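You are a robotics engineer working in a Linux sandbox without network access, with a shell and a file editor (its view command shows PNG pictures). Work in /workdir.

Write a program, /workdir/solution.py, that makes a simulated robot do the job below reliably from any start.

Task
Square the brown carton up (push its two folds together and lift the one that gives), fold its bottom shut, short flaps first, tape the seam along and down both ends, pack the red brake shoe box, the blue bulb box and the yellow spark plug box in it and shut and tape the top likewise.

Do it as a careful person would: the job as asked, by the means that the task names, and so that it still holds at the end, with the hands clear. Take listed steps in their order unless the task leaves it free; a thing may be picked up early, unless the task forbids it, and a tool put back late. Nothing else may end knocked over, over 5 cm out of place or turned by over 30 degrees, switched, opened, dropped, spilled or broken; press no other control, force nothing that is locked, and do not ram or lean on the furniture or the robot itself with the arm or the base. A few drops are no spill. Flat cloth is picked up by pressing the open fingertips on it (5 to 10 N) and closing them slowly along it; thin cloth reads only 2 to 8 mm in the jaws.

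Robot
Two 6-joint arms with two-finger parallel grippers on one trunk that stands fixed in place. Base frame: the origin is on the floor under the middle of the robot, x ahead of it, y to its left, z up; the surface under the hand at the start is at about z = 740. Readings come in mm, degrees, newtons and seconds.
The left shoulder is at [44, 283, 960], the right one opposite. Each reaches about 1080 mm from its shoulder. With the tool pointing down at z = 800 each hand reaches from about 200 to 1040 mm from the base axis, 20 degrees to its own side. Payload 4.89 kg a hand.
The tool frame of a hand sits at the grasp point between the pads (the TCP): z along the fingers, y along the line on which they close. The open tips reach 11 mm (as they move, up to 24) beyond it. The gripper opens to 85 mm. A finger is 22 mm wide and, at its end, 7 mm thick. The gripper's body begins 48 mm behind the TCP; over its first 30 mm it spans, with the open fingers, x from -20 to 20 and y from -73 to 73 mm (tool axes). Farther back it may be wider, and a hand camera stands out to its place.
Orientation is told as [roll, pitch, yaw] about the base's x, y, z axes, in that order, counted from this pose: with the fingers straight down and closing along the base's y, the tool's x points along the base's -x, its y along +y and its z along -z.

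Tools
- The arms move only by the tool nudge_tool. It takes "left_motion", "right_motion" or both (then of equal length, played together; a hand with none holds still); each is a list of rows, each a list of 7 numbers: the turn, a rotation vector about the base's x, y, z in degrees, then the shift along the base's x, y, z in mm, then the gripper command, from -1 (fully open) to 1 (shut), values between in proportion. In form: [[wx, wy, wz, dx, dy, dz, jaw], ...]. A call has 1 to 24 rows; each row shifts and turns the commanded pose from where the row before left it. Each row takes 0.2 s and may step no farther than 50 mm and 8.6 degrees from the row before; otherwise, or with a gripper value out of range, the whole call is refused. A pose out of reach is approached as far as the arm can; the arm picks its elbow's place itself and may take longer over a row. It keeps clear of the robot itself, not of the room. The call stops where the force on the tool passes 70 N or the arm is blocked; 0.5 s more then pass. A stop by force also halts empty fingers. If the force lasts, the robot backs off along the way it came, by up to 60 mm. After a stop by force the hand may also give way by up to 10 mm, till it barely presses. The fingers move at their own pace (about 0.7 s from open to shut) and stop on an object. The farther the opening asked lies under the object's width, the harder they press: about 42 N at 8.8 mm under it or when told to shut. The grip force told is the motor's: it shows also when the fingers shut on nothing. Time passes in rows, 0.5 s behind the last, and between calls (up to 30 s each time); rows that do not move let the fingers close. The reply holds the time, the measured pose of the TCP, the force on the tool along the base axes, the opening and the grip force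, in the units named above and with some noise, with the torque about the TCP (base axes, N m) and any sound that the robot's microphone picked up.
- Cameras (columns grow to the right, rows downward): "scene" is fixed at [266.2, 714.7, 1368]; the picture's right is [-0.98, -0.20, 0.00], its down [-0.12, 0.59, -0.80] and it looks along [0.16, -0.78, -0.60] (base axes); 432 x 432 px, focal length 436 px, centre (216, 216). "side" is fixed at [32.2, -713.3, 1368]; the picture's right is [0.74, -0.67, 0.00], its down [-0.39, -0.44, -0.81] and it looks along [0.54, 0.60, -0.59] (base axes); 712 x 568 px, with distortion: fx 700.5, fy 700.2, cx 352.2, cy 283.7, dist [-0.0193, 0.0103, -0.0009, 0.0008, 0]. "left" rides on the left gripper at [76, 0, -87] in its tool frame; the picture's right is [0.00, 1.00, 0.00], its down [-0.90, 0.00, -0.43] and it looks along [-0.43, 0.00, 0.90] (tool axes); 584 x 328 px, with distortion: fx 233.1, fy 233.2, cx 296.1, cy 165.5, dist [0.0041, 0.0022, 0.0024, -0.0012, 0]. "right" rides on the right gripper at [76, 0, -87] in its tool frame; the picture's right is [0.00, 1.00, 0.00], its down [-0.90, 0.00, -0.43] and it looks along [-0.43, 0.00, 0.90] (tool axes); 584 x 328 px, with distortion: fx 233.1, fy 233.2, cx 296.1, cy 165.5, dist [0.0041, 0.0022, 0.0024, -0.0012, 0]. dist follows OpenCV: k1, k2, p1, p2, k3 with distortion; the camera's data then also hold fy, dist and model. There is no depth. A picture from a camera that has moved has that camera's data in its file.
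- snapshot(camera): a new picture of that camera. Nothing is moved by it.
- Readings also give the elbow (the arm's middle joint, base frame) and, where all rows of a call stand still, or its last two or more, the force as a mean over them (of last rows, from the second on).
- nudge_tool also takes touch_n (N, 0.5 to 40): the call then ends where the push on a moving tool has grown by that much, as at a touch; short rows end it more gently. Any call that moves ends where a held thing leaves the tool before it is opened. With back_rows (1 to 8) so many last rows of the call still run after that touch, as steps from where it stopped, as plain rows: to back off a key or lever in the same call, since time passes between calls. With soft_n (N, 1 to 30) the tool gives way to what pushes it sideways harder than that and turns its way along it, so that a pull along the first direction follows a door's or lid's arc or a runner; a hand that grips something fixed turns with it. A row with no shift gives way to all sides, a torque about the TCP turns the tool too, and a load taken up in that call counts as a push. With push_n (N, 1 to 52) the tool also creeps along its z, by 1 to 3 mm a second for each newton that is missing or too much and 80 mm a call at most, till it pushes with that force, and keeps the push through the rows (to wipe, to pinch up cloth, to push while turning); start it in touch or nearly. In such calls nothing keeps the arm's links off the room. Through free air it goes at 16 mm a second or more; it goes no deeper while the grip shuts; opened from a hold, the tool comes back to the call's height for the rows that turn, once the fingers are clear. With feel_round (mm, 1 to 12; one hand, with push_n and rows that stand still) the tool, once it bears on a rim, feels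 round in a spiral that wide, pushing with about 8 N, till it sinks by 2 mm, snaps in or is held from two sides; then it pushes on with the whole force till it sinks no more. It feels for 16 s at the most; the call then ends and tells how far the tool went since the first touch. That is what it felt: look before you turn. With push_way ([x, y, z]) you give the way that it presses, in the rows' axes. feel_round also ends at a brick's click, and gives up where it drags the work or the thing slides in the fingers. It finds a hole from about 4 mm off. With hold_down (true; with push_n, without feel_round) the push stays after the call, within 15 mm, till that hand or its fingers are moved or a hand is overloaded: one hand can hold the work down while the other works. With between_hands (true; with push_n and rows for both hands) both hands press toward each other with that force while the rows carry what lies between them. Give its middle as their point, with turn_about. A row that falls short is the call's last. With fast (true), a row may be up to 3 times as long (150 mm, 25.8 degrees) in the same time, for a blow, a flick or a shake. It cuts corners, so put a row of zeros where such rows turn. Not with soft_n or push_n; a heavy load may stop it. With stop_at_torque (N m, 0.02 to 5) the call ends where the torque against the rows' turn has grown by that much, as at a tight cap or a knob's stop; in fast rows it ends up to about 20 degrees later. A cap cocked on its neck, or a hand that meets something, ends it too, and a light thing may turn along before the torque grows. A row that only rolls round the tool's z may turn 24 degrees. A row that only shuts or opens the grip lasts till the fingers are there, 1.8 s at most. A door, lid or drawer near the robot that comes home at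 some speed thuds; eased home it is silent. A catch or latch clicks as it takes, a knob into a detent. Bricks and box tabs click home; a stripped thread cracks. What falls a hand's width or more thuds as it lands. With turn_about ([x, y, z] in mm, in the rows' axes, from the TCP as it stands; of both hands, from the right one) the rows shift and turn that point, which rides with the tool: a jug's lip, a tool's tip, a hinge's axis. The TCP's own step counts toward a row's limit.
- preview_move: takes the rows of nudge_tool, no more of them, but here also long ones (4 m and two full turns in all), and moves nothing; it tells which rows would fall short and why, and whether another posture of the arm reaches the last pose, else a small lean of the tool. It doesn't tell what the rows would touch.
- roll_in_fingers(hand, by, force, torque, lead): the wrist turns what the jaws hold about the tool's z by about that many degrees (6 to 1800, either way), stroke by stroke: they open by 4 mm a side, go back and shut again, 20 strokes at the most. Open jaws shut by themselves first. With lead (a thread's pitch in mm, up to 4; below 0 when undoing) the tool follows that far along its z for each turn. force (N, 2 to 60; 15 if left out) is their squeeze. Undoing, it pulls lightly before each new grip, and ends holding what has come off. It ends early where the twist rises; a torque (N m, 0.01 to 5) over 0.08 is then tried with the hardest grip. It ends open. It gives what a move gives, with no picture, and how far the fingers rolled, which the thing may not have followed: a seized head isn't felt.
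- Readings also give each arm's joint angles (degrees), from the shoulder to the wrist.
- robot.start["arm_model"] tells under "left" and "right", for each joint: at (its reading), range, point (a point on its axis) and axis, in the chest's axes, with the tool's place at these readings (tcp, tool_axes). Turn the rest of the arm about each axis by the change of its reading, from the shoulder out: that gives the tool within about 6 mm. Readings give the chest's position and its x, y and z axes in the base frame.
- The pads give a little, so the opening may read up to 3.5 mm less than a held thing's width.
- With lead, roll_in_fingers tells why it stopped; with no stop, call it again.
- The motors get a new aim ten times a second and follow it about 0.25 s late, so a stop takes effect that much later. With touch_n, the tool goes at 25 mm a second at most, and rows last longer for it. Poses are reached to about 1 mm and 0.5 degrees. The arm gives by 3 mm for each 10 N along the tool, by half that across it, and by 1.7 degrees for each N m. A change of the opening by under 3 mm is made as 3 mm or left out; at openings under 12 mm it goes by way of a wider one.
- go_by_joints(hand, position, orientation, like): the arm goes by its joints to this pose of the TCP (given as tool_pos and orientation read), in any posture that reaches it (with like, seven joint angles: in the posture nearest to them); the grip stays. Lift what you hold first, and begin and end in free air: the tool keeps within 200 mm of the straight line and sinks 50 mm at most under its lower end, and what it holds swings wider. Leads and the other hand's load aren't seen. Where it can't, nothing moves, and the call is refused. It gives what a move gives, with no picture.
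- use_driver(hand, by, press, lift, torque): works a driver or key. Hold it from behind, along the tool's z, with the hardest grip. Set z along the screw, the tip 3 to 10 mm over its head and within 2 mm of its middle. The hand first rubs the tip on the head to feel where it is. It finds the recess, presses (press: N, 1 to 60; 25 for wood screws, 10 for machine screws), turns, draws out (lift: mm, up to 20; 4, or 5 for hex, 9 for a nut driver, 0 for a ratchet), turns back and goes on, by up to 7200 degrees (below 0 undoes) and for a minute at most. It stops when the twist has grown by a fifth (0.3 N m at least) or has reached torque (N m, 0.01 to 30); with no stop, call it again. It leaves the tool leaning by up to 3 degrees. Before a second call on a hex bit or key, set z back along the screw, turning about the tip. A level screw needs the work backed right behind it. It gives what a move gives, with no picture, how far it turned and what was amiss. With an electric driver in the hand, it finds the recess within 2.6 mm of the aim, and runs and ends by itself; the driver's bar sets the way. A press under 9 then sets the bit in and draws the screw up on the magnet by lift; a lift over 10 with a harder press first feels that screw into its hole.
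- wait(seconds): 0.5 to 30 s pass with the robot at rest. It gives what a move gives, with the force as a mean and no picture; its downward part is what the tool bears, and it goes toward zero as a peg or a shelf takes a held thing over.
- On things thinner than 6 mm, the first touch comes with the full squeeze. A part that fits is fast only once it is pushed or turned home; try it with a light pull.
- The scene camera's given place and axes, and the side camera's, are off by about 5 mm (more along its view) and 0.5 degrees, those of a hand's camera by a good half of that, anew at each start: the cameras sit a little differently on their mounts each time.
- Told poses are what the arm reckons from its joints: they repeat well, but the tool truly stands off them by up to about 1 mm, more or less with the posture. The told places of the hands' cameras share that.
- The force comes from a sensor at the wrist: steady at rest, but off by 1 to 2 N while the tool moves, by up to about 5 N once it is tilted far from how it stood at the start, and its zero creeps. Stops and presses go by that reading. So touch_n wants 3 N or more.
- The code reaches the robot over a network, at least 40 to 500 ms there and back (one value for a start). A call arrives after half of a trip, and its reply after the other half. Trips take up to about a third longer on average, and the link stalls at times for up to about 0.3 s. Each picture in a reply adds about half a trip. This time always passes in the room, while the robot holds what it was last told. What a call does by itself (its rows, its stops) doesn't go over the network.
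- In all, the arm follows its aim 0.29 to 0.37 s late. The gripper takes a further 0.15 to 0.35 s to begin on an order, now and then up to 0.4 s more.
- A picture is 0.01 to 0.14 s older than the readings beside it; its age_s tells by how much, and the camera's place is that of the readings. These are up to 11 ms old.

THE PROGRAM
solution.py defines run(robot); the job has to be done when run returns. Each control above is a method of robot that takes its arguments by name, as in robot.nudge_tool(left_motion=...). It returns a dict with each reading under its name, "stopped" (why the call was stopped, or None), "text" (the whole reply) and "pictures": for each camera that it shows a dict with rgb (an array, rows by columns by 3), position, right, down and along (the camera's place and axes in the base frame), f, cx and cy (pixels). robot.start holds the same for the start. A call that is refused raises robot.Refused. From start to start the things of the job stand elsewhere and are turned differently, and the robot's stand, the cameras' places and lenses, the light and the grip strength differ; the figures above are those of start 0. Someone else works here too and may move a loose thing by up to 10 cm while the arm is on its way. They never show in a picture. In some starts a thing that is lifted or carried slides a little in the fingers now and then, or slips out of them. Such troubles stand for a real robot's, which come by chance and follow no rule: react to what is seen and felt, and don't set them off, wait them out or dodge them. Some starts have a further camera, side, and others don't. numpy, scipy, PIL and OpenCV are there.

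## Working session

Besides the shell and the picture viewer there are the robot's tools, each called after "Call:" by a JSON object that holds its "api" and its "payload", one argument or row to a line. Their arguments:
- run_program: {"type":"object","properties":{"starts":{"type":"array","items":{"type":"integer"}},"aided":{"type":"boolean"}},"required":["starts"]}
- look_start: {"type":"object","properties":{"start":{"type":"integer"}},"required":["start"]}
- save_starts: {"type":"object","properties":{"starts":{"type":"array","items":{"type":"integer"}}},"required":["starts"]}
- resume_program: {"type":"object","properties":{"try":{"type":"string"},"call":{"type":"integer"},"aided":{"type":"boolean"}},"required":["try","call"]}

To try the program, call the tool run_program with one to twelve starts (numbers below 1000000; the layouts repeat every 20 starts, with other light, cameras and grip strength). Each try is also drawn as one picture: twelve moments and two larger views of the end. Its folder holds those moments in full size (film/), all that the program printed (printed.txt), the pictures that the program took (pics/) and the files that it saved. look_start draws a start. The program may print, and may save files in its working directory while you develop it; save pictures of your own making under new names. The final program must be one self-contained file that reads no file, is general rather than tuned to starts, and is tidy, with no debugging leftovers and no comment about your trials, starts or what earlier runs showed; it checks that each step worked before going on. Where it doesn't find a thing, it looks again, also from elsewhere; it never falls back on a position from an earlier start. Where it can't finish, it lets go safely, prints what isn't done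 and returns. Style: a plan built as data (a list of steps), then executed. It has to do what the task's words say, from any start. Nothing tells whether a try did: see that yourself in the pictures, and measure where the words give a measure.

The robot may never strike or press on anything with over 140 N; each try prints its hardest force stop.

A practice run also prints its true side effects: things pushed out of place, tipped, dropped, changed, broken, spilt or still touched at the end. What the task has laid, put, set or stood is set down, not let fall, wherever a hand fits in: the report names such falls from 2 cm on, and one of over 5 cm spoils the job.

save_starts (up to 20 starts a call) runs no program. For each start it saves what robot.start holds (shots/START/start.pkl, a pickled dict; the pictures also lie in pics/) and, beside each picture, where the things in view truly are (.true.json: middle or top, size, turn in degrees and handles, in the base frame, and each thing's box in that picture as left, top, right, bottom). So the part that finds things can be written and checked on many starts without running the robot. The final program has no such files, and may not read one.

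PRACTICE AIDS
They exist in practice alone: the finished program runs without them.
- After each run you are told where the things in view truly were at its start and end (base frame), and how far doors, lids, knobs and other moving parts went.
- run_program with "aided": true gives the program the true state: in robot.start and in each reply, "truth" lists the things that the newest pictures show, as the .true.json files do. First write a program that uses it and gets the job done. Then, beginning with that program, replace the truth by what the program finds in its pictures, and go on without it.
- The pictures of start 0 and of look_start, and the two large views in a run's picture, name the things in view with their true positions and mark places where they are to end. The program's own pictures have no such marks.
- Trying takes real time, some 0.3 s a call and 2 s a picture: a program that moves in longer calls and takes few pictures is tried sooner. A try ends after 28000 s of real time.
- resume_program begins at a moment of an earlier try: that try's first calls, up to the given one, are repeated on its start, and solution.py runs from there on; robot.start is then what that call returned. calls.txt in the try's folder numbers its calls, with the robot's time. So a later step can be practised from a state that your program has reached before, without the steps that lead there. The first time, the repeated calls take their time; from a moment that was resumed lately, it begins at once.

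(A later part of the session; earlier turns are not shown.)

Call:
{"api": "run_program", "payload": {
  "starts": [59,56,58,14],
  "aided": true
}}

```text
start 59: the program ran to its end; ended at 118 s after 81 calls; force stops 0; side effects: spares carton right is still touched; spares carton back is still touched; picture: runs/064_start59/film.png
truly, at the start (base frame, mm): brown carton middle [371.0, -127.0, 742.0], turned -81.0 degrees; red brake shoe box middle [386.0, 264.0, 776.0], turned 21.0 degrees; brown carton inside top [327.0, -134.0, 828.0], turned -81.0 degrees; blue bulb box middle [412.0, 178.0, 780.0], turned 17.0 degrees; yellow spark plug box middle [437.0, 97.0, 771.0], turned 14.0 degrees; brown carton back top flap middle [490.0, -281.0, 752.0], turned to 0.0 degrees (shut 90.0, open 0.0); brown carton front top flap middle [464.0, -113.0, 742.0], turned to 0.0 degrees (shut 90.0, open 0.0); brown carton back wall middle [397.0, -295.0, 752.0], turned to 178.0 degrees (shut 90.0, open 0.0); brown carton left top flap middle [454.0, -79.0, 749.0], turned to 0.0 degrees (shut 90.0, open 0.0); brown carton right wall middle [403.0, -330.0, 745.0], turned to 2.0 degrees (shut 90.0, open 0.0); carton leaflet middle [827.0, -229.0, 873.0], turned -103.0 degrees; water tub middle [816.0, 250.0, 767.0], turned -90.0 degrees; spares board middle [412.0, 178.0, 749.0], turned 17.0 degrees; brown carton left wall middle [365.0, -93.0, 749.0], turned to 2.0 degrees (shut 90.0, open 0.0); brown carton back bottom flap middle [305.0, -310.0, 752.0], turned to 0.0 degrees (shut 90.0, open 0.0); brown carton right bottom flap middle [314.0, -344.0, 745.0], turned to -0.0 degrees (shut 90.0, open 0.0)
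truly, at the end (base frame, mm): brown carton middle [534.0, -223.0, 742.0], turned -88.0 degrees; red brake shoe box middle [389.0, 264.0, 776.0], turned 24.0 degrees; brown carton inside top [490.0, -225.0, 828.0], turned -88.0 degrees; blue bulb box middle [420.0, 179.0, 780.0], turned 20.0 degrees; yellow spark plug box middle [450.0, 100.0, 771.0], turned 17.0 degrees; brown carton right wall middle [536.0, -284.0, 805.0], turned to 135.0 degrees (shut 90.0, open 0.0); brown carton right top flap middle [626.0, -282.0, 805.0], turned to -0.0 degrees (shut 90.0, open 0.0); brown carton right bottom flap middle [446.0, -287.0, 805.0], turned to -0.0 degrees (shut 90.0, open 0.0); brown carton back wall middle [531.0, -103.0, 865.0], turned to 45.0 degrees (shut 90.0, open 0.0); brown carton front top flap middle [628.0, -221.0, 742.0], turned to 0.1 degrees (shut 90.0, open 0.0); brown carton front bottom flap middle [441.0, -226.0, 742.0], turned to 0.2 degrees (shut 90.0, open 0.0); brown carton back top flap middle [625.0, -100.0, 865.0], turned to 0.0 degrees (shut 90.0, open 0.0); brown carton back bottom flap middle [437.0, -106.0, 865.0], turned to 0.0 degrees (shut 90.0, open 0.0); brown carton left wall middle [529.0, -42.0, 802.0], turned to 135.0 degrees (shut 90.0, open 0.0); brown carton left top flap middle [619.0, -39.0, 802.0], turned to 0.0 degrees (shut 90.0, open 0.0); brown carton left bottom flap middle [439.0, -45.0, 802.0], turned to 0.0 degrees (shut 90.0, open 0.0)
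truly, parts that move: brown carton back top flap turns from 90 (shut) to 0 (open) degrees: 0 at the start, 0 to 0 on the way, 0 at the end; brown carton front top flap turns from 90 (shut) to 0 (open) degrees: 0 at the start, 0 to 0.1 on the way, 0.1 at the end; brown carton back wall turns from 90 (shut) to 0 (open) degrees: 178 at the start, 45 to 178 on the way, 45 at the end; brown carton left top flap turns from 90 (shut) to 0 (open) degrees: 0 at the start, 0 to 0 on the way, 0 at the end; brown carton right wall turns from 90 (shut) to 0 (open) degrees: 2 at the start, 2 to 135 on the way, 135 at the end; brown carton left wall turns from 90 (shut) to 0 (open) degrees: 2 at the start, 2 to 135 on the way, 135 at the end; brown carton back bottom flap turns from 90 (shut) to 0 (open) degrees: 0 at the start, 0 to 0 on the way, 0 at the end; brown carton right bottom flap turns from 90 (shut) to 0 (open) degrees: -0 at the start, -0 to -0 on the way, -0 at the end
[18 38s] all done

start 56: the program ran to its end; ended at 140 s after 87 calls; force stops 0; side effects: spares carton right is still touched; spares carton back is still touched; picture: runs/064_start56/film.png
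truly, at the start (base frame, mm): brown carton middle [421.0, -77.0, 742.0], turned 4.0 degrees; red brake shoe box middle [537.0, 354.0, 776.0], turned -9.0 degrees; brown carton inside top [424.0, -121.0, 828.0], turned 4.0 degrees; blue bulb box middle [518.0, 266.0, 780.0], turned -12.0 degrees; yellow spark plug box middle [500.0, 183.0, 771.0], turned -16.0 degrees; carton leaflet middle [844.0, -237.0, 873.0], turned -101.0 degrees; brown carton back bottom flap middle [597.0, -159.0, 752.0], turned to 0.0 degrees (shut 90.0, open 0.0); spares board middle [518.0, 266.0, 749.0], turned -12.0 degrees; brown carton back wall middle [591.0, -65.0, 752.0], turned to 178.0 degrees (shut 90.0, open 0.0); brown carton back top flap middle [584.0, 28.0, 752.0], turned to 0.0 degrees (shut 90.0, open 0.0); brown carton front bottom flap middle [427.0, -170.0, 742.0], turned to 0.0 degrees (shut 90.0, open 0.0); brown carton right top flap middle [620.0, 27.0, 745.0], turned to -0.0 degrees (shut 90.0, open 0.0); brown carton left bottom flap middle [392.0, -169.0, 749.0], turned to 0.0 degrees (shut 90.0, open 0.0); brown carton front top flap middle [415.0, 17.0, 742.0], turned to 0.0 degrees (shut 90.0, open 0.0); brown carton left top flap middle [380.0, 11.0, 749.0], turned to 0.0 degrees (shut 90.0, open 0.0); brown carton left wall middle [386.0, -79.0, 749.0], turned to 2.0 degrees (shut 90.0, open 0.0)
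truly, at the end (base frame, mm): brown carton middle [408.0, -92.0, 742.0], turned -56.0 degrees; red brake shoe box middle [537.0, 354.0, 776.0], turned -9.0 degrees; brown carton inside top [371.0, -117.0, 828.0], turned -56.0 degrees; blue bulb box middle [518.0, 266.0, 780.0], turned -12.0 degrees; yellow spark plug box middle [500.0, 183.0, 771.0], turned -16.0 degrees; brown carton right wall middle [443.0, -142.0, 805.0], turned to 135.0 degrees (shut 90.0, open 0.0); brown carton right bottom flap middle [369.0, -193.0, 805.0], turned to -0.0 degrees (shut 90.0, open 0.0); brown carton right top flap middle [517.0, -91.0, 805.0], turned to -0.0 degrees (shut 90.0, open 0.0); brown carton back wall middle [340.0, 8.0, 865.0], turned to 45.0 degrees (shut 90.0, open 0.0); brown carton front bottom flap middle [331.0, -145.0, 742.0], turned to 0.1 degrees (shut 90.0, open 0.0); brown carton front top flap middle [486.0, -39.0, 742.0], turned to 0.1 degrees (shut 90.0, open 0.0); brown carton back bottom flap middle [263.0, -45.0, 865.0], turned to 0.0 degrees (shut 90.0, open 0.0); brown carton back top flap middle [418.0, 61.0, 865.0], turned to 0.0 degrees (shut 90.0, open 0.0); brown carton left wall middle [306.0, 58.0, 802.0], turned to 135.0 degrees (shut 90.0, open 0.0); brown carton left bottom flap middle [232.0, 7.0, 802.0], turned to 0.0 degrees (shut 90.0, open 0.0); brown carton left top flap middle [380.0, 109.0, 802.0], turned to 0.0 degrees (shut 90.0, open 0.0)
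truly, parts that move: brown carton back bottom flap turns from 90 (shut) to 0 (open) degrees: 0 at the start, 0 to 0 on the way, 0 at the end; brown carton back wall turns from 90 (shut) to 0 (open) degrees: 178 at the start, 45 to 178 on the way, 45 at the end; brown carton back top flap turns from 90 (shut) to 0 (open) degrees: 0 at the start, 0 to 0 on the way, 0 at the end; brown carton front bottom flap turns from 90 (shut) to 0 (open) degrees: 0 at the start, 0 to 0.1 on the way, 0.1 at the end; brown carton right top flap turns from 90 (shut) to 0 (open) degrees: -0 at the start, -0 to -0 on the way, -0 at the end; brown carton left bottom flap turns from 90 (shut) to 0 (open) degrees: 0 at the start, 0 to 0 on the way, 0 at the end; brown carton front top flap turns from 90 (shut) to 0 (open) degrees: 0 at the start, 0 to 0.1 on the way, 0.1 at the end; brown carton left top flap turns from 90 (shut) to 0 (open) degrees: 0 at the start, 0 to 0 on the way, 0 at the end
[18 38s] all done

start 58: the program ran to its end; ended at 139 s after 81 calls; force stops 0; side effects: spares carton right is still touched; spares carton back is still touched; picture: runs/064_start58/film.png
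truly, at the start (base frame, mm): brown carton middle [381.0, -183.0, 742.0], turned -68.0 degrees; red brake shoe box middle [383.0, 214.0, 776.0], turned 0.0 degrees; brown carton inside top [339.0, -200.0, 828.0], turned -68.0 degrees; blue bulb box middle [378.0, 124.0, 780.0], turned -3.0 degrees; yellow spark plug box middle [373.0, 39.0, 771.0], turned -7.0 degrees; water tub middle [816.0, 250.0, 767.0], turned -90.0 degrees; brown carton right top flap middle [541.0, -339.0, 745.0], turned to -0.0 degrees (shut 90.0, open 0.0); red tape gun middle [446.0, -603.0, 769.0], turned -4.0 degrees; brown carton back top flap middle [532.0, -305.0, 752.0], turned to 0.0 degrees (shut 90.0, open 0.0); spares board middle [378.0, 124.0, 749.0], turned -3.0 degrees; brown carton back wall middle [445.0, -341.0, 752.0], turned to 178.0 degrees (shut 90.0, open 0.0); yellow duster middle [659.0, -793.0, 762.0], its own corners [[719.0, -770.0, 745.0], [765.0, -834.0, 757.0], [609.0, -734.0, 783.0], [655.0, -703.0, 741.0]], 20% lying open; brown carton back bottom flap middle [358.0, -376.0, 752.0], turned to 0.0 degrees (shut 90.0, open 0.0); carton leaflet middle [836.0, -164.0, 873.0], turned -104.0 degrees; brown carton left top flap middle [451.0, -117.0, 749.0], turned to 0.0 degrees (shut 90.0, open 0.0); brown carton front top flap middle [468.0, -148.0, 742.0], turned to 0.0 degrees (shut 90.0, open 0.0)
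truly, at the end (base frame, mm): brown carton middle [544.0, -268.0, 742.0], turned -80.0 degrees; red brake shoe box middle [383.0, 214.0, 776.0], turned 0.0 degrees; brown carton inside top [500.0, -275.0, 828.0], turned -80.0 degrees; blue bulb box middle [378.0, 124.0, 780.0], turned -3.0 degrees; yellow spark plug box middle [373.0, 39.0, 771.0], turned -7.0 degrees; brown carton right wall middle [554.0, -328.0, 805.0], turned to 135.0 degrees (shut 90.0, open 0.0); brown carton right bottom flap middle [465.0, -343.0, 805.0], turned to 0.0 degrees (shut 90.0, open 0.0); brown carton right top flap middle [643.0, -313.0, 805.0], turned to 0.0 degrees (shut 90.0, open 0.0); brown carton back wall middle [523.0, -149.0, 865.0], turned to 45.0 degrees (shut 90.0, open 0.0); brown carton front bottom flap middle [451.0, -284.0, 742.0], turned to 0.1 degrees (shut 90.0, open 0.0); brown carton back bottom flap middle [431.0, -165.0, 865.0], turned to 0.1 degrees (shut 90.0, open 0.0); brown carton front top flap middle [636.0, -252.0, 742.0], turned to 0.0 degrees (shut 90.0, open 0.0); brown carton back top flap middle [616.0, -133.0, 865.0], turned to 0.0 degrees (shut 90.0, open 0.0); brown carton left wall middle [513.0, -89.0, 802.0], turned to 135.0 degrees (shut 90.0, open 0.0); brown carton left bottom flap middle [424.0, -104.0, 802.0], turned to -0.0 degrees (shut 90.0, open 0.0); brown carton left top flap middle [602.0, -74.0, 802.0], turned to -0.0 degrees (shut 90.0, open 0.0)
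truly, parts that move: brown carton right top flap turns from 90 (shut) to 0 (open) degrees: -0 at the start, -0 to -0 on the way, 0 at the end; brown carton back top flap turns from 90 (shut) to 0 (open) degrees: 0 at the start, 0 to 0 on the way, 0 at the end; brown carton back wall turns from 90 (shut) to 0 (open) degrees: 178 at the start, 45 to 178 on the way, 45 at the end; brown carton back bottom flap turns from 90 (shut) to 0 (open) degrees: 0 at the start, 0 to 0.1 on the way, 0.1 at the end; brown carton left top flap turns from 90 (shut) to 0 (open) degrees: 0 at the start, 0 to 0 on the way, -0 at the end; brown carton front top flap turns from 90 (shut) to 0 (open) degrees: 0 at the start, 0 to 2.2 on the way, 0 at the end; brown carton left wall turns from 90 (shut) to 0 (open) degrees: 2 at the start, 2 to 135 on the way, 135 at the end; brown carton front bottom flap turns from 90 (shut) to 0 (open) degrees: 0 at the start, 0 to 0.1 on the way, 0.1 at the end
[18 41s] all done

start 14: the program ran to its end; ended at 133 s after 82 calls; force stops 0; side effects: spares carton right is still touched; spares carton back is still touched; picture: runs/064_start14/film.png
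truly, at the start (base frame, mm): brown carton middle [433.0, -199.0, 742.0], turned -92.0 degrees; red brake shoe box middle [424.0, 138.0, 776.0], turned 115.0 degrees; brown carton inside top [388.0, -197.0, 828.0], turned -92.0 degrees; blue bulb box middle [508.0, 170.0, 780.0], turned 111.0 degrees; yellow spark plug box middle [587.0, 201.0, 771.0], turned 108.0 degrees; spares board middle [508.0, 170.0, 749.0], turned 111.0 degrees; brown carton back top flap middle [520.0, -372.0, 752.0], turned to 0.0 degrees (shut 90.0, open 0.0); brown carton right top flap middle [515.0, -407.0, 745.0], turned to -0.0 degrees (shut 90.0, open 0.0); brown carton back wall middle [426.0, -368.0, 752.0], turned to 178.0 degrees (shut 90.0, open 0.0); brown carton right wall middle [425.0, -404.0, 745.0], turned to 2.0 degrees (shut 90.0, open 0.0); brown carton front top flap middle [526.0, -202.0, 742.0], turned to 0.0 degrees (shut 90.0, open 0.0); brown carton left top flap middle [524.0, -167.0, 749.0], turned to 0.0 degrees (shut 90.0, open 0.0); water tub middle [816.0, 250.0, 767.0], turned -90.0 degrees; brown carton left wall middle [434.0, -163.0, 749.0], turned to 2.0 degrees (shut 90.0, open 0.0); brown carton back bottom flap middle [333.0, -365.0, 752.0], turned to 0.0 degrees (shut 90.0, open 0.0); brown carton right bottom flap middle [335.0, -400.0, 745.0], turned to -0.0 degrees (shut 90.0, open 0.0)
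truly, at the end (base frame, mm): brown carton middle [557.0, -225.0, 742.0], turned -93.0 degrees; red brake shoe box middle [424.0, 138.0, 776.0], turned 115.0 degrees; brown carton inside top [513.0, -223.0, 828.0], turned -93.0 degrees; blue bulb box middle [508.0, 170.0, 780.0], turned 111.0 degrees; brown carton right wall middle [554.0, -286.0, 805.0], turned to 135.0 degrees (shut 90.0, open 0.0); brown carton right top flap middle [643.0, -292.0, 805.0], turned to -0.0 degrees (shut 90.0, open 0.0); brown carton right bottom flap middle [464.0, -281.0, 805.0], turned to -0.0 degrees (shut 90.0, open 0.0); brown carton back wall middle [565.0, -105.0, 865.0], turned to 45.0 degrees (shut 90.0, open 0.0); brown carton front top flap middle [651.0, -231.0, 742.0], turned to 0.1 degrees (shut 90.0, open 0.0); brown carton back top flap middle [658.0, -111.0, 865.0], turned to 0.0 degrees (shut 90.0, open 0.0); brown carton front bottom flap middle [464.0, -220.0, 742.0], turned to 0.1 degrees (shut 90.0, open 0.0); brown carton back bottom flap middle [471.0, -100.0, 865.0], turned to 0.0 degrees (shut 90.0, open 0.0); brown carton left wall middle [568.0, -44.0, 802.0], turned to 135.0 degrees (shut 90.0, open 0.0); brown carton left top flap middle [658.0, -50.0, 802.0], turned to 0.0 degrees (shut 90.0, open 0.0); brown carton left bottom flap middle [479.0, -39.0, 802.0], turned to 0.0 degrees (shut 90.0, open 0.0); carton leaflet middle [857.0, -274.0, 873.0], turned -84.0 degrees
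truly, parts that move: brown carton back top flap turns from 90 (shut) to 0 (open) degrees: 0 at the start, 0 to 0 on the way, 0 at the end; brown carton right top flap turns from 90 (shut) to 0 (open) degrees: -0 at the start, -0 to -0 on the way, -0 at the end; brown carton back wall turns from 90 (shut) to 0 (open) degrees: 178 at the start, 45 to 178 on the way, 45 at the end; brown carton right wall turns from 90 (shut) to 0 (open) degrees: 2 at the start, 2 to 135 on the way, 135 at the end; brown carton front top flap turns from 90 (shut) to 0 (open) degrees: 0 at the start, 0 to 0.1 on the way, 0.1 at the end; brown carton left top flap turns from 90 (shut) to 0 (open) degrees: 0 at the start, 0 to 0 on the way, 0 at the end; brown carton left wall turns from 90 (shut) to 0 (open) degrees: 2 at the start, 2 to 135 on the way, 135 at the end; brown carton back bottom flap turns from 90 (shut) to 0 (open) degrees: 0 at the start, 0 to 0 on the way, 0 at the end
[18 40s] all done
```

```bash
cd /workdir; for s in 59 56 58 14; do echo == $s; grep -A1 -E '\] (a[0-9]+|d[0-9]|away|b[0-9]+) ' runs/064_start$s/log.txt | grep -v '^--' | paste - - | sed 's/ bbf.*\t/ /; s/ [a-z]*f[0-9-]* / /g' | cut -c1-230; done
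```

```text
== 59
[31 76s] a68 [537.0, -223.0, 742.0] -90.0 0  bw113 lw67 rw67 [31 76s]    F [2.4, -0.2, -0.2] low [-1.8, -1.0, -0.6] w 50.4 0.1 goal (540, -225, -90) z 914.9 914.5
[35 79s] a74 [537.0, -224.0, 742.0] -90.0 0  bw107 lw73 rw73 [35 79s]    F [2.2, -0.9, -0.1] low [-1.3, 0.2, -0.6] w 50.4 0.4 goal (540, -225, -90) z 920.5 920.4
[39 82s] a80 [537.0, -224.0, 742.0] -90.0 0  bw101 lw79 rw79 [39 82s]    F [2.8, -0.7, 0.3] low [-0.8, 1.2, 0.2] w 50.4 0.6 goal (540, -225, -90) z 924.1 924.4
[43 86s] a86 [536.0, -224.0, 742.0] -90.0 0  bw95 lw85 rw85 [43 86s]    F [2.3, -0.7, 0.1] low [-0.7, 1.1, 0.1] w 50.4 1.1 goal (540, -225, -90) z 926.4 926.5
[47 89s] a92 [537.0, -224.0, 742.0] -90.0 0  bw89 lw91 rw91 [47 89s]    F [2.6, -1.4, 3.8] low [0.2, 1.3, -0.9] w 50.8 2.5 goal (540, -225, -90) z 923.4 921.8
[51 92s] a95 [537.0, -224.0, 742.0] -90.0 0  bw88 lw92 rw92 [51 92s]    F [2.4, -1.6, 4.9] low [-0.6, 0.9, -0.8] w 51.1 2.8 goal (540, -225, -90) z 923.3 921.6
[55 95s] d0 [537.0, -224.0, 742.0] -90.0 0  bw88 lw92 rw92 [55 95s]    F [2.0, -0.3, 8.1] low [-0.6, 0.9, -0.7] w 51.1 7.0 goal (540, -225, -90) z 922.8 919.6
[59 98s] d1 [537.0, -224.0, 742.0] -90.0 0  bw88 lw92 rw92 [59 98s]    F [1.8, -3.4, 13.4] low [-0.5, 1.1, -0.7] w 51.1 7.2 goal (540, -225, -90) z 922.7 917.6
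[63 102s] away [537.0, -224.0, 742.0] -90.0 0  bw88 lw92 rw92 [63 102s]    F [1.9, -3.0, 13.4] low [0.2, 1.3, -1.1] w 51.6 7.3 goal (540, -225, -90) z 922.5 917.6
[67 105s] b105 [537.0, -224.0, 742.0] -90.0 0  bw76 lw104 rw104 [67 105s]    F [-0.9, -0.6, 15.2] low [0.3, 1.0, -1.0] w 51.6 7.5 goal (540, -225, -90) z 917.6 912.2
[71 109s] b115 [536.0, -233.0, 742.0] -89.0 0  bw62 lw118 rw118 [71 109s]    F [0.6, -0.1, 2.5] low [0.3, 1.0, -0.9] w 50.4 1.0 goal (540, -225, -90) z 904.1 903.6
[76 113s] b125 [535.0, -230.0, 742.0] -89.0 0  bw54 lw126 rw126 [76 113s]    F [1.4, -0.7, 1.4] low [0.3, 1.1, -1.0] w 50.4 0.1 goal (540, -225, -90) z 891.2 890.6
[80 118s] b137 [534.0, -223.0, 742.0] -88.0 0  bw45 lw135 rw135 [80 118s]    F [-0.0, -2.7, 11.1] low [0.4, 1.3, -0.9] w 51.1 4.4 goal (540, -225, -90) z 873.2 869.4
== 56
[33 87s] a68 [407.0, -87.0, 745.0] -57.0 2  bw115 lw65 rw65 [33 87s]    F [2.2, 1.1, 0.7] low [-2.0, -0.3, -0.2] w 50.5 0.1 goal (406, -91, -57) z 915.0 914.5
[37 91s] a74 [408.0, -88.0, 743.0] -57.0 1  bw107 lw73 rw73 [37 91s]    F [1.6, 1.5, 0.4] low [-0.9, -0.4, 0.8] w 50.5 1.0 goal (406, -91, -57) z 920.9 920.4
[41 94s] a80 [408.0, -88.0, 742.0] -57.0 0  bw101 lw79 rw79 [41 94s]    F [2.5, 0.9, 1.2] low [-1.5, -1.0, 1.6] w 50.5 0.5 goal (406, -91, -57) z 924.2 924.4
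[45 98s] a86 [408.0, -88.0, 743.0] -57.0 0  bw96 lw84 rw84 [45 98s]    F [1.7, 0.4, 1.0] low [-1.4, -0.7, 0.6] w 50.5 0.5 goal (406, -91, -57) z 926.8 926.5
[49 102s] a92 [407.0, -88.0, 742.0] -57.0 0  bw90 lw90 rw90 [49 102s]    F [1.7, 1.3, 5.0] low [-0.8, -0.9, 2.0] w 51.2 1.3 goal (406, -91, -57) z 923.4 921.8
[53 105s] a95 [407.0, -88.0, 742.0] -57.0 0  bw88 lw92 rw92 [53 105s]    F [2.1, 1.2, 4.0] low [-1.5, -0.8, 2.0] w 51.5 2.0 goal (406, -91, -57) z 923.1 921.6
[57 108s] d0 [407.0, -88.0, 742.0] -57.0 0  bw88 lw92 rw92 [57 108s]    F [1.3, -1.0, 9.3] low [-1.0, -0.4, 2.0] w 52.1 2.8 goal (406, -91, -57) z 922.6 919.6
[65 117s] d1 [407.0, -88.0, 742.0] -57.0 0  bw88 lw92 rw92 [65 117s]    F [0.8, 2.8, 16.1] low [-1.1, -0.2, 1.7] w 52.8 5.8 goal (406, -91, -57) z 922.0 917.6
[69 122s] away [407.0, -88.0, 742.0] -57.0 0  bw88 lw92 rw92 [69 122s]    F [0.5, 1.3, 16.1] low [-0.7, -0.3, 1.4] w 53.1 5.9 goal (406, -91, -57) z 921.9 917.6
[73 126s] b105 [407.0, -88.0, 742.0] -57.0 0  bw77 lw103 rw103 [73 126s]    F [-1.6, 0.3, 18.9] low [-0.7, -0.1, 1.4] w 55.1 9.5 goal (406, -91, -57) z 917.3 912.2
[77 130s] b115 [407.0, -88.0, 742.0] -57.0 0  bw66 lw114 rw114 [77 130s]    F [-4.2, 0.7, 16.1] low [-0.9, -0.6, 1.7] w 54.1 7.8 goal (406, -91, -57) z 907.4 903.6
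[82 135s] b125 [410.0, -94.0, 742.0] -56.0 0  bw54 lw126 rw126 [82 135s]    F [0.6, 0.1, 2.7] low [-0.9, -0.5, 1.3] w 50.2 1.0 goal (406, -91, -57) z 890.7 890.6
[86 139s] b137 [408.0, -92.0, 742.0] -56.0 0  bw45 lw135 rw135 [86 139s]    F [5.1, 0.0, 12.4] low [-1.0, -0.6, 1.4] w 51.5 2.9 goal (406, -91, -57) z 873.3 869.4
== 58
[32 83s] a68 [528.0, -271.0, 749.0] -81.0 4  bw115 lw65 rw65 [32 83s]    F [1.5, 0.4, 0.8] low [-1.0, 2.2, 0.3] w 50.5 0.3 goal (528, -269, -83) z 913.8 914.5
[36 88s] a74 [532.0, -279.0, 747.0] -81.0 3  bw99 lw81 rw81 [36 88s]    F [7.0, -0.7, 0.8] low [-6.7, 1.5, 0.1] w 50.0 0.0 goal (528, -269, -83) z 920.5 920.4
[40 92s] a80 [541.0, -311.0, 754.0] -78.0 3  bw76 lw104 rw104 [40 92s]    F [5.8, -0.2, 0.5] low [-5.6, 2.0, -1.4] w 50.8 0.0 goal (528, -269, -83) z 924.0 924.4
[44 97s] a86 [546.0, -313.0, 762.0] -75.0 5  bw68 lw112 rw112 [44 97s]    F [5.8, -0.8, 0.6] low [-5.1, 1.0, -1.0] w 52.9 0.1 goal (528, -269, -83) z 926.5 926.5
[48 101s] a92 [541.0, -308.0, 764.0] -74.0 9  bw63 lw117 rw117 [48 101s]    F [4.9, 0.3, -0.4] low [-3.6, 0.9, -1.0] w 53.2 0.0 goal (528, -269, -83) z 921.8 921.8
[52 105s] a95 [541.0, -306.0, 765.0] -74.0 10  bw62 lw118 rw118 [52 105s]    F [5.0, 0.2, -0.1] low [-3.2, 0.9, -1.0] w 52.9 0.1 goal (528, -269, -83) z 921.2 921.6
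[56 109s] d0 [542.0, -307.0, 765.0] -74.0 9  bw61 lw119 rw119 [56 109s]    F [4.6, 0.0, 0.3] low [-3.0, 1.0, -1.0] w 53.2 0.1 goal (528, -269, -83) z 919.8 919.6
[60 114s] d1 [542.0, -307.0, 763.0] -74.0 9  bw60 lw120 rw120 [60 114s]    F [3.9, -0.7, 1.1] low [-2.9, 0.9, -0.9] w 53.2 0.0 goal (528, -269, -83) z 917.7 917.6
[64 119s] away [545.0, -284.0, 742.0] -81.0 0  bw74 lw106 rw106 [64 119s]    F [1.1, 0.4, 0.2] low [-0.0, 0.8, 1.0] w 50.5 0.3 goal (528, -269, -83) z 917.7 917.6
[68 123s] b105 [545.0, -284.0, 742.0] -81.0 0  bw68 lw112 rw112 [68 123s]    F [1.1, -0.0, 0.1] low [0.0, 1.0, 0.9] w 50.5 0.2 goal (528, -269, -83) z 911.8 912.2
[72 128s] b115 [544.0, -277.0, 742.0] -80.0 0  bw62 lw118 rw118 [72 128s]    F [1.2, 1.0, 0.0] low [0.1, 0.7, 1.2] w 50.5 0.5 goal (528, -269, -83) z 903.6 903.6
[76 133s] b125 [544.0, -273.0, 742.0] -80.0 0  bw53 lw127 rw127 [76 133s]    F [1.2, 0.4, 0.3] low [0.1, 0.6, 0.7] w 50.5 0.3 goal (528, -269, -83) z 890.3 890.6
[80 137s] b137 [544.0, -268.0, 742.0] -80.0 0  bw45 lw135 rw135 [80 137s]    F [6.5, -0.8, 13.5] low [-0.0, 0.6, 0.9] w 52.4 4.6 goal (528, -269, -83) z 873.3 869.4
== 14
[31 80s] a68 [562.0, -225.0, 742.0] -95.0 0  bw112 lw68 rw68 [31 80s]    F [1.7, -2.2, 0.6] low [-1.5, -0.2, 0.1] w 50.4 0.2 goal (565, -225, -93) z 914.5 914.5
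[35 84s] a74 [561.0, -225.0, 742.0] -95.0 0  bw106 lw74 rw74 [35 84s]    F [2.2, -1.5, 0.6] low [-1.4, -0.3, 0.3] w 50.4 0.1 goal (565, -225, -93) z 920.6 920.4
[39 89s] a80 [560.0, -225.0, 742.0] -95.0 0  bw100 lw80 rw80 [39 89s]    F [0.8, -2.1, 0.6] low [-0.4, 0.4, 1.1] w 50.4 0.8 goal (565, -225, -93) z 924.1 924.4
[43 93s] a86 [560.0, -225.0, 742.0] -95.0 0  bw94 lw86 rw86 [43 93s]    F [1.4, -1.6, 1.3] low [0.1, 0.8, 1.9] w 50.4 0.4 goal (565, -225, -93) z 926.5 926.5
[47 97s] a92 [559.0, -225.0, 742.0] -95.0 0  bw88 lw92 rw92 [47 97s]    F [1.6, -1.6, 5.8] low [0.6, 1.1, 1.8] w 51.2 2.6 goal (565, -225, -93) z 923.5 921.8
[51 100s] a95 [559.0, -225.0, 742.0] -94.0 0  bw87 lw93 rw93 [51 100s]    F [1.6, -2.5, 5.5] low [0.5, 0.8, 2.3] w 51.6 3.9 goal (565, -225, -93) z 923.3 921.6
[55 104s] d0 [559.0, -225.0, 742.0] -94.0 0  bw87 lw93 rw93 [55 104s]    F [1.1, -2.9, 9.3] low [0.4, 1.1, 2.2] w 52.0 4.1 goal (565, -225, -93) z 922.8 919.6
[59 107s] d1 [559.0, -225.0, 742.0] -94.0 0  bw87 lw93 rw93 [59 107s]    F [0.7, -3.2, 12.7] low [0.3, 0.8, 2.1] w 52.0 5.1 goal (565, -225, -93) z 922.3 917.6
[64 114s] away [559.0, -224.0, 742.0] -94.0 0  bw87 lw93 rw93 [64 114s]    F [1.1, -2.0, 4.0] low [0.2, 0.8, 2.3] w 51.2 2.4 goal (565, -225, -93) z 923.0 922.8
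[68 118s] b105 [559.0, -224.0, 742.0] -94.0 0  bw76 lw104 rw104 [68 118s]    F [-2.3, -1.6, 16.5] low [0.5, 0.7, 2.6] w 52.8 8.8 goal (565, -225, -93) z 917.6 912.2
[72 123s] b115 [559.0, -225.0, 742.0] -94.0 0  bw66 lw114 rw114 [72 123s]    F [-4.1, 0.2, 11.9] low [0.5, 0.6, 2.2] w 51.6 6.0 goal (565, -225, -93) z 908.0 903.6
[77 128s] b125 [557.0, -231.0, 742.0] -94.0 0  bw53 lw127 rw127 [77 128s]    F [0.2, -1.6, 1.7] low [0.3, 0.7, 2.2] w 50.4 0.1 goal (565, -225, -93) z 890.9 890.6
[81 132s] b137 [557.0, -226.0, 742.0] -93.0 0  bw45 lw135 rw135 [81 132s]    F [4.0, -1.0, 10.9] low [0.7, 0.9, 2.3] w 52.4 3.7 goal (565, -225, -93) z 873.7 869.4
```

```bash
cd /workdir; awk '/== 6 /,/== 7 /' runs/063_start55/log.txt | cut -c1-260; sed -n '/^26[0-3] /p' runs/063_start55/text.txt | cut -c1-1500; grep -h ' s1 ' runs/0[4-6]*/log.txt | awk '{print $7}' | sort -n | uniq -c | tr '\n' ' '
```

```text
[208 432s] == 6 stand it upright wall 1022 {'nudge_tool': 732, 'snapshot': 142, 'wait': 46}
[208 432s] carry (465, -279, -121) -180.0 -> (533, -319, -90) 0 0.0 room [58.1]
[212 443s]   fit carton (90,-180,[90,90,90,90,0,0,0,0]) (466, -277, -122) q0.89 n17078 err [0.3, 0.8] -1.5
[215 449s] squeeze [23.5, 24.4]
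[221 458s]   fit carton (90,-180,[90,90,90,90,0,0,0,0]) (535, -319, -86) q0.90 n17113 err [2.4, -0.4] 1.6
[221 458s] carry (535, -319, -86) -180.0 -> (533, -319, -90) -90 45.0 room [34.6]
[225 468s]   fit carton (90,-180,[90,90,90,90,0,0,0,0]) (534, -317, -87) q0.91 n17531 err [1.1, 1.2] 0.6
[228 474s] squeeze [23.4, 22.1]
[234 483s]   fit carton (90,90,[90,90,90,90,0,0,0,0]) (533, -319, -90) q0.90 n17793 err [-1.0, -0.1] 0.3
[234 483s] carry (533, -319, -90) 90.0 -> (533, -319, -90) -90.0 45.0 room [16.4]
[240 496s]   fit carton (90,90,[90,90,90,90,0,0,0,0]) (531, -317, -88) q0.88 n13275 err [-2.7, 1.9] 1.9
[243 502s] squeeze [23.4, 21.7]
[249 511s]   fit carton (90,0,[90,90,90,90,0,0,0,0]) (538, -320, -93) q0.95 n14036 err [5.1, -1.1] -1.7
[249 511s] carry (538, -320, -93) 0.0 -> (474, -280, -125) 0.0 0.0 room [24.5]
[255 520s]   fit carton (90,0,[90,90,90,90,0,0,0,0]) (536, -319, -92) q0.90 n12307 err [2.7, -0.3] -1.2
[258 526s] squeeze [22.0, 21.6]
[263 536s]    OFF {'left': [0.0, 0.0], 'right': [0.0, 0.0]} {'left': [29.0, 47.0, 0.0, 78.0, 122.0, 60.0, -97.0], 'right': [-47.0, -3.0, 0.0, 159.0, 149.0, 61.0, -104.0]} a pose was out of reach
[263 536s] TROUBLE stand (1,) a move was stopped: a pose was out of reach
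[264 536s] t263 [545.0, -325.0, 792.0] -125.0 90  bw92 lw88 rw88 bbf90 lbf90 rbf90 fbf90 btf1 ltf0 rtf0 ftf0
[267 546s]   touch left 0.0 [-0.1, -0.4, -0.8] 
[269 554s]   touch right 0.0 [0.5, 0.4, 0.5] 
[270 554s] s6 [545.0, -325.0, 792.0] -125.0 90  bw92 lw88 rw88 bbf90 lbf90 rbf90 btf1 ltf0 rtf0 ftf0
[270 554s] == 7 pack the red brake shoe box wall 1262 {'nudge_tool': 920, 'snapshot': 170, 'wait': 54}
260 t: 531.9 | left_tool_pos: [558.3, -164.5, 819.6] | left_orientation: [0.4, -29.4, -124.1] | left_wrist_force: [19.1, 17.1, -0.2] | left_wrist_torque: [0.17, -0.25, 0.69] | left_grip_width: 71.6 | left_finger_force: 5.7 | left_joint angles: [30.4, 46.3, 0.0, 77.9, 122.5, 60.7, -94.1] | left_elbow: [321.1, 259.1, 1254.0] | right_tool_pos: [393.3, -391.8, 817.1] | right_orientation: [0.6, -29.5, 55.7] | right_wrist_force: [-17.7, -17.3, 0.7] | right_wrist_torque: [-0.13, 0.41, 0.87] | right_grip_width: 72.0 | right_finger_force: 7.1 | right_joint angles: [-43.8, -5.8, 0.0, 157.4, 145.6, 61.1, -101.2] | right_elbow: [34.1, -385.1, 1383.0] | left joints allow a turn about the tool's z of: [80.0, -270.0] | right joints allow a turn about the tool's z of: [270.0, -70.0] | chest position: [-0.0, 0.1, 960.1] | chest axes: [[1.0, 0.0, 0.0], [0.0, 1.0, 0.0], [0.0, 0.0, 1.0]]
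261 t: 533.9 | left_tool_pos: [556.5, -163.0, 803.0] | left_orientation: [0.0, -30.0, -124.7] | left_wrist_force: [1.7, 1.0, -0.4] | left_wrist_torque: [0.11, -0.05, 0.16] | left_grip_width: 69.8 | left_finger_force: 0.8 | left_joint angles: [30.2, 47.6, 0.0, 78.2, 123.1, 60.1, -95.3] | left_elbow: [328.0, 256.0, 1247.0] | right_tool_pos: [391.8, -396.0, 802.3] | right_orientation: [0.4, -30.2, 55.0] | right_wrist_force: [-1.4, -1.8, 0.8] | right_wrist_torque: [-0.01, 0.1, 0.11] | right_grip_width: 69.8 | right_finger_force: 0.7 | right_joint angles: [-45.5, -1.4, 0.0, 158.9, 151.0, 60.4, -102.3] | right_elbow: [58.1, -408.1, 1385.0] | left joints allow a turn about the tool's z of: [80.0, -270.0] | right joints allow a turn about the tool's z of: [270.0, -70.0] | chest position: [-0.0, -0.0, 960.1] | chest axes: [[1.0, 0.0, 0.0], [0.0, 1.0, 0.0001], [0.0, -0.0001, 1.0]] | stopped in row 8 (right hand): the held thing left the tool; the commanded pose is now the measured one
262 t: 535.1 | left_tool_pos: [557.7, -159.8, 803.0] | left_orientation: [0.0, -30.0, -124.8] | left_wrist_force: [-0.3, -0.7, 0.6] | left_wrist_torque: [0.1, -0.06, 0.04] | left_grip_width: 69.5 | left_finger_force: 0.0 | left_joint angles: [29.9, 47.5, 0.0, 78.4, 123.0, 60.1, -95.7] | left_elbow: [328.0, 258.1, 1246.8] | right_tool_pos: [390.1, -399.2, 802.1] | right_orientation: [-0.2, -30.2, 55.3] | right_wrist_force: [1.4, -0.1, 0.8] | right_wrist_torque: [0.03, 0.15, 0.1] | right_grip_width: 69.5 | right_finger_force: 0.0 | right_joint angles: [-46.3, -1.8, 0.0, 159.2, 151.0, 60.5, -103.3] | right_elbow: [56.1, -406.0, 1385.0] | left joints allow a turn about the tool's z of: [80.0, -270.0] | right joints allow a turn about the tool's z of: [270.0, -70.0] | chest position: [-0.0, 0.1, 960.1] |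 chest axes: [[1.0, 0.0, 0.0], [0.0, 1.0, 0.0], [0.0, 0.0, 1.0]]
263 t: 536.1 | left_tool_pos: [567.4, -146.6, 811.9] | left_orientation: [0.0, -30.0, -124.8] | left_wrist_force: [-0.2, -0.5, 0.6] | left_wrist_torque: [0.07, -0.04, 0.05] | left_grip_width: 69.5 | left_finger_force: 0.0 | left_joint angles: [28.6, 46.6, 0.0, 78.4, 121.5, 60.1, -97.1] | left_elbow: [328.1, 266.1, 1252.3] | right_tool_pos: [387.5, -402.1, 804.3] | right_orientation: [-0.2, -30.2, 55.2] | right_wrist_force: [1.1, 0.7, 1.3] | right_wrist_torque: [-0.1, 0.13, 0.01] | right_grip_width: 69.5 | right_finger_force: 0.0 | right_joint angles: [-47.3, -3.1, 0.0, 159.3, 149.2, 60.6, -104.4] | right_elbow: [49.9, -397.9, 1384.1] | right hand out of reach, approached as far as the arm can: row 1 (row 1: the arm would meet the robot's body; short by 14.0 mm and 0.0 degrees) | left joints allow a turn about the tool's z of: [70.0, -270.0] | right joints allow a turn about the tool's z of: [0.0, -70.0] | chest position: [-0.0, 0.1, 960.1] | chest axes: [[1.0, 0.0, 0.0], [0.0, 1.0, -0.0001], [0.0, 0.0001, 1.0]]
      1 -94.0       1 -92.0       7 -90.0       2 -89.0       1 -88.0       3 -87.0       2 -86.0       1 -85.0       4 -83.0       1 -82.0       1 -81.0       1 -79.0       1 -77.0       1 -76.0       2 -73.0       1 -68.0       2 -67.0       1 -66.0       1 -63.0       1 -60.0       3 -57.0       1 -54.0       1 -49.0 
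```

```bash
cd /workdir; awk '/== 5 /,/== 6 /' runs/063_start82/log.txt | cut -c1-200 | head -90
```

```text
[117 283s] == 5 tape the bottom wall 641 {'nudge_tool': 360, 'snapshot': 110, 'wait': 34}
[120 289s]   fit carton (90,-180,[88,88,53,53,0,0,0,0]) (587, -98, 23) q0.89 n17756 err [2.7, 2.4] 0.7
[120 289s]   fit carton (90,-180,[90,90,90,90,0,0,0,0]) (584, -98, -158) q0.92 n15805 err [-0.1, 2.5] 0.1
[127 302s] held [-0.1, 0.1, -2.2]
[131 308s]   fit carton (90,-180,[90,90,90,90,0,0,0,0]) (585, -102, -158) q0.84 n26344 err [3.4, -6.3] -3.5
[133 314s]   fit tape gun (0,) (572, -631, 0) q0.86 n6045 err [-1.8, -1.1] -0.1
[135 319s]   touch right 0.0 [0.2, -0.1, 0.6] 
[139 328s] gun in hand [0.0, 0.0, 0.0] g0 30 N 44.0 true [2.0, -2.6, 5.0] w 22.0
[144 336s] gun in hand [0.0, 0.0, 0.0] g0 30 N 43.4 true [2.4, -2.5, 4.8] w 22.0
[145 338s]     roller [-152.6, -0.9, -56.1] F [1.3, -0.3, -6.2] M [-0.25, -0.09, -0.2] w 22.0 L [3.0, 0.1, 24.3] None
[146 339s]     roller [-152.4, -0.7, -56.3] F [1.1, -0.7, -6.5] M [-0.26, -0.11, -0.17] w 22.0 L [2.8, -0.7, 24.7] None
[147 341s]     roller [-135.9, -1.4, -57.0] F [0.4, -0.5, -6.0] M [-0.22, 0.02, -0.16] w 22.0 L [2.4, 0.1, 23.8] None
[147 341s]   touch right 22.0 [-0.6, 0.3, -6.0] stopped in row 9 (right hand): the force on the tool changed
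[148 342s]     roller [-135.9, 0.0, -55.8] F [-1.8, -0.6, -6.2] M [-0.23, 0.39, -0.15] w 22.0 L [2.9, -0.6, 24.6] None
[149 343s]     roller [-135.2, 0.3, -56.6] F [-3.9, -1.5, -6.3] M [-0.35, 0.67, -0.13] w 22.0 L [2.2, -0.0, 24.2] None
[150 344s]     roller [-134.7, 0.7, -56.6] F [-5.0, -1.4, -6.3] M [-0.32, 0.82, -0.07] w 22.0 L [2.8, -0.5, 24.6] None
[151 345s]     roller [-133.9, 0.7, -39.2] F [-4.9, -0.9, -6.5] M [-0.17, 0.85, -0.06] w 22.0 L [2.9, -0.9, 24.9] None
[152 347s]     roller [-133.1, 1.2, -21.9] F [-4.1, -0.2, -5.8] M [-0.24, 0.7, -0.08] w 22.0 L [3.0, -0.9, 24.7] None
[153 348s]     roller [-133.0, 0.5, -4.5] F [-4.0, -0.7, -7.1] M [-0.31, 0.71, -0.06] w 22.0 L [2.8, -0.7, 24.6] None
[154 350s]     roller [-148.3, 0.4, -3.1] F [1.4, -1.0, -6.3] M [-0.23, -0.08, -0.21] w 22.0 L [3.0, 0.0, 24.1] None
[154 350s] TROUBLE tape (0,) no tape is heard coming off the roll
[155 350s] t154 [547.0, -16.0, 876.0] -154.0 90  bw92 lw88 rw88 bbf90 lbf90 rbf90 fbf90 btf1 rtf0 ftf1
[157 352s]   touch right 0.0 [-1.2, 0.4, -6.0] 
[161 360s] gun in hand [-4.1, -14.4, 4.0] g0 30 N 43.7 true [-3.2, -11.9, 3.3] w 22.0
[163 367s]   touch right 21.8 [0.7, -0.3, -3.6] stopped in row 3 (right hand): the force on the tool changed
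[166 370s]   fit tape gun (0,) (566, -637, 1) q0.86 n5874 err [-2.4, -2.1] 0.4
[168 376s]   touch left 0.0 [-1.1, -0.3, -1.2] 
[172 379s]   fit carton (90,-180,[88,88,53,53,0,0,0,0]) (593, -86, -152) q0.87 n7478 err [10.2, 8.6] 1.4
[172 379s]   fit carton (90,-180,[90,90,90,90,0,0,0,0]) (584, -89, -149) q0.89 n6400 err [1.5, 5.2] 4.0
[175 381s]   fit carton (90,-180,[88,88,53,53,0,0,0,0]) (592, -86, -151) q0.80 n7815 err [9.2, 8.2] 1.7
[175 381s]   fit carton (90,-180,[90,90,90,90,0,0,0,0]) (584, -91, -151) q0.80 n6672 err [1.6, 3.6] 2.3
[182 393s] held [-0.7, -0.3, -1.9]
[185 397s]   fit carton (90,-180,[90,90,90,90,0,0,0,0]) (582, -95, 28) q0.84 n27980 err [-1.1, -0.3] 0.3
[188 400s]   fit carton (90,-180,[90,90,90,90,0,0,0,0]) (582, -95, 28) q0.84 n27793 err [-1.2, -0.7] 0.2
[190 405s]   fit tape gun (0,) (566, -637, 1) q0.86 n6042 err [-2.1, -2.4] 0.4
[192 411s]   touch right 0.0 [-0.1, -0.7, 0.1] 
[196 418s] gun in hand [0.0, 0.0, 0.0] g0 30 N 43.9 true [1.5, -3.0, 1.2] w 22.0
[201 427s] gun in hand [0.0, 0.0, 0.0] g0 30 N 43.6 true [0.9, -2.4, 1.7] w 22.0
[202 428s]     roller [-152.1, -0.3, -55.1] F [0.7, -0.4, -4.9] M [-0.11, -0.11, -0.1] w 22.0 L [3.1, -0.1, 23.6] None
[203 430s]     roller [-152.7, -0.4, -56.0] F [0.7, -0.4, -4.9] M [-0.11, -0.12, -0.11] w 22.0 L [2.7, -0.1, 23.4] None
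[204 432s]     roller [-137.7, 0.8, -56.6] F [-0.2, -0.4, -5.6] M [-0.23, 0.25, -0.25] w 22.0 L [3.0, -0.0, 23.5] None
[204 432s]   touch right 23.0 [0.0, 0.4, -5.6] stopped in row 9 (right hand): the force on the tool changed
[205 433s]     roller [-137.2, 0.4, -55.9] F [-3.8, 0.2, -4.8] M [-0.02, 0.69, -0.16] w 22.0 L [2.9, -0.2, 23.6] None
[206 434s]     roller [-135.9, 0.8, -56.0] F [-3.9, 0.2, -5.8] M [-0.05, 0.86, -0.24] w 22.0 L [3.1, -0.5, 23.9] None
[207 435s]     roller [-135.0, 0.1, -55.8] F [-5.5, 0.8, -5.7] M [-0.11, 0.99, -0.19] w 22.0 L [2.9, -0.4, 23.8] None
[208 436s]     roller [-134.8, -0.2, -38.9] F [-4.8, -0.4, -7.1] M [-0.22, 0.95, -0.23] w 22.0 L [3.1, -0.3, 23.4] rip
[209 438s]     roller [-134.5, 0.1, -21.2] F [-5.3, 0.0, -6.6] M [-0.25, 0.93, -0.21] w 22.0 L [2.8, -0.3, 24.0] rip
[210 439s]     roller [-134.7, -0.3, -4.4] F [-5.3, -0.1, -6.3] M [-0.05, 0.92, -0.18] w 22.0 L [2.9, -0.1, 23.8] rip
[210 439s] rolled [-135.0, -0.0, -39.0] [-135.0, -0.0, -4.0] 3
[212 441s] gun in hand [0.0, 0.0, 0.0] g0 30 N 43.6 true [0.5, -2.8, 1.8] w 22.0
[213 443s]     roller [-112.8, -0.7, 30.8] F [0.8, -1.1, -5.6] M [-0.16, -0.21, -0.15] w 22.0 L [0.2, -0.5, 23.0] None
[214 444s]     roller [-113.2, -1.5, 31.2] F [0.8, -0.9, -5.9] M [-0.18, -0.2, -0.17] w 22.0 L [1.8, 0.0, 23.4] None
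[215 446s]     roller [-113.8, -1.2, 17.0] F [1.1, -0.6, -5.2] M [-0.2, -0.18, -0.21] w 22.0 L [1.6, -0.3, 23.7] rip
[215 446s]   touch right 25.5 [-1.3, 0.0, -5.2] stopped in row 7 (right hand): the force on the tool changed
[216 447s]     roller [-116.8, 0.9, 17.1] F [1.5, -1.0, -5.2] M [-0.14, -0.15, -0.24] w 22.0 L [1.6, -0.4, 24.1] None
[217 448s]     roller [-117.3, 0.8, 17.1] F [1.2, -1.3, -5.1] M [-0.26, -0.11, -0.23] w 22.0 L [2.1, 0.1, 23.4] None
[218 449s]     roller [-117.7, 0.9, 16.9] F [1.6, -0.5, -0.2] M [-0.15, -0.05, -0.22] w 22.0 L [1.1, -0.1, 23.2] None
[219 450s]     roller [-118.1, 0.9, 16.9] F [2.1, -0.6, 3.3] M [-0.24, -0.07, -0.19] w 22.0 L [1.1, -0.3, 23.4] None
[220 451s]     roller [-118.2, 0.8, 17.0] F [1.1, -0.5, 0.9] M [-0.29, 0.02, -0.18] w 22.0 L [1.3, -0.0, 23.2] None
[221 453s]     roller [-99.8, 0.6, 16.9] F [-0.2, -0.9, 0.8] M [-0.32, 0.19, -0.15] w 22.0 L [1.5, -0.4, 23.4] rip
[222 454s]     roller [-79.7, -0.2, 17.0] F [0.1, -1.5, 0.8] M [-0.29, 0.24, -0.21] w 22.0 L [1.5, -0.1, 23.4] rip
[223 456s]     roller [-80.0, -0.4, 17.1] F [1.1, -1.5, -3.3] M [-0.18, -0.16, -0.2] w 22.0 L [1.1, -0.1, -1.3] None
[224 457s]     roller [-78.9, -0.5, 17.3] F [0.8, -1.2, -5.5] M [-0.16, -0.19, -0.2] w 22.0 L [0.5, -0.1, -0.8] None
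[225 459s]     roller [-79.0, -0.6, 17.3] F [0.3, -1.2, -5.7] M [-0.19, -0.22, -0.13] w 22.0 L [0.3, -0.1, -1.1] None
[226 460s]     roller [-60.0, -0.4, 16.7] F [-0.6, -0.3, 0.3] M [-0.37, 0.18, -0.08] w 22.0 L [0.6, 0.0, -1.1] rip
[227 462s]     roller [-40.0, -0.4, 16.9] F [-0.4, -1.4, 2.5] M [-0.27, 0.22, -0.13] w 22.0 L [0.9, 0.1, -0.9] rip
[228 463s]     roller [-20.3, -0.1, 16.8] F [-0.6, -0.9, 2.0] M [-0.25, 0.2, -0.11] w 22.0 L [0.8, 0.0, -0.9] rip
[229 465s]     roller [-0.5, -0.9, 16.8] F [0.4, -0.9, 1.5] M [-0.37, 0.26, -0.2] w 22.0 L [0.4, -0.5, -1.0] rip
[230 466s]     roller [19.7, -0.8, 17.0] F [-0.3, -0.1, 2.8] M [-0.28, 0.23, -0.13] w 22.0 L [0.7, 0.1, -0.9] rip
[231 468s]     roller [40.6, -1.2, 16.9] F [0.0, -0.8, -0.5] M [-0.33, 0.09, -0.14] w 22.0 L [0.8, 0.0, -0.6] rip
[232 469s]     roller [59.6, -1.6, 17.1] F [0.1, -0.9, 0.1] M [-0.41, 0.2, -0.17] w 22.0 L [0.7, -0.2, -0.5] rip
[233 471s]     roller [78.9, -1.0, 16.7] F [-0.8, -1.1, 2.4] M [-0.22, 0.19, -0.1] w 22.0 L [1.0, -0.3, -0.7] rip
[234 474s]     roller [79.4, -1.0, 16.7] F [-0.3, -1.4, 2.3] M [-0.31, 0.11, -0.1] w 22.0 L [-0.1, -0.3, -0.1] None
[235 476s]     roller [79.6, -1.0, 16.7] F [0.0, -1.3, 2.7] M [-0.3, 0.14, -0.12] w 22.0 L [-0.1, 0.3, 0.2] None
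[236 478s]     roller [80.1, -0.8, 17.0] F [-0.5, -0.7, 1.5] M [-0.18, 0.12, -0.11] w 22.0 L [4.3, -1.3, 23.2] None
[236 478s] held [1.0, 0.3, -2.3]
[237 480s]     roller [99.9, -2.1, 16.9] F [-0.6, -1.4, 0.7] M [-0.26, 0.15, -0.11] w 22.0 L [4.0, -1.2, 23.5] rip
[238 481s]     roller [119.3, -1.9, 16.7] F [-0.4, -1.2, 1.7] M [-0.19, 0.18, -0.11] w 22.0 L [4.6, -0.7, 23.5] None
[238 481s] rolled [-100.0, 1.0, 17.0] [119.0, -2.0, 17.0] 12
[240 485s] gun in hand [0.0, 0.0, 0.0] g0 30 N 43.7 true [0.5, -3.2, 1.2] w 22.0
[241 486s]     roller [154.1, -2.0, -6.9] F [1.5, -0.9, -5.4] M [-0.16, -0.28, -0.26] w 22.0 L [4.4, -0.3, 23.2] None
[242 488s]     roller [154.1, -2.0, -6.9] F [1.5, -0.9, -5.5] M [-0.17, -0.27, -0.26] w 22.0 L [4.4, -0.3, 23.2] None
[243 490s]     roller [136.8, -2.3, -8.0] F [2.1, -0.1, -5.8] M [-0.22, -0.5, -0.14] w 22.0 L [3.2, -0.2, 22.9] rip
[243 490s]   touch right 23.7 [-1.9, -0.9, -5.8] stopped in row 9 (right hand): the force on the tool changed
[244 491s]     roller [136.6, -0.8, -6.3] F [3.2, -1.0, -5.7] M [-0.24, -0.63, -0.14] w 22.0 L [2.1, 0.0, 23.2] None
[245 492s]     roller [134.8, -0.1, -7.1] F [7.5, -0.4, -4.8] M [-0.27, -0.92, -0.18] w 22.0 L [0.3, 0.3, 23.2] None
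[246 493s]     roller [134.5, -0.3, -24.1] F [7.7, -0.5, -4.2] M [-0.18, -1.03, -0.21] w 22.0 L [0.4, 0.3, 23.0] rip
[247 495s]     roller [134.6, -0.1, -40.2] F [7.1, -0.4, -5.2] M [-0.31, -0.94, -0.12] w 22.0 L [1.1, 0.2, 22.8] rip
[248 496s]     roller [134.9, -0.3, -57.1] F [7.6, -1.1, -4.9] M [-0.25, -1.01, -0.17] w 22.0 L [1.9, -0.0, 22.8] None
[248 496s] rolled [135.0, -0.0, -24.0] [135.0, -0.0, -57.0] 3
```

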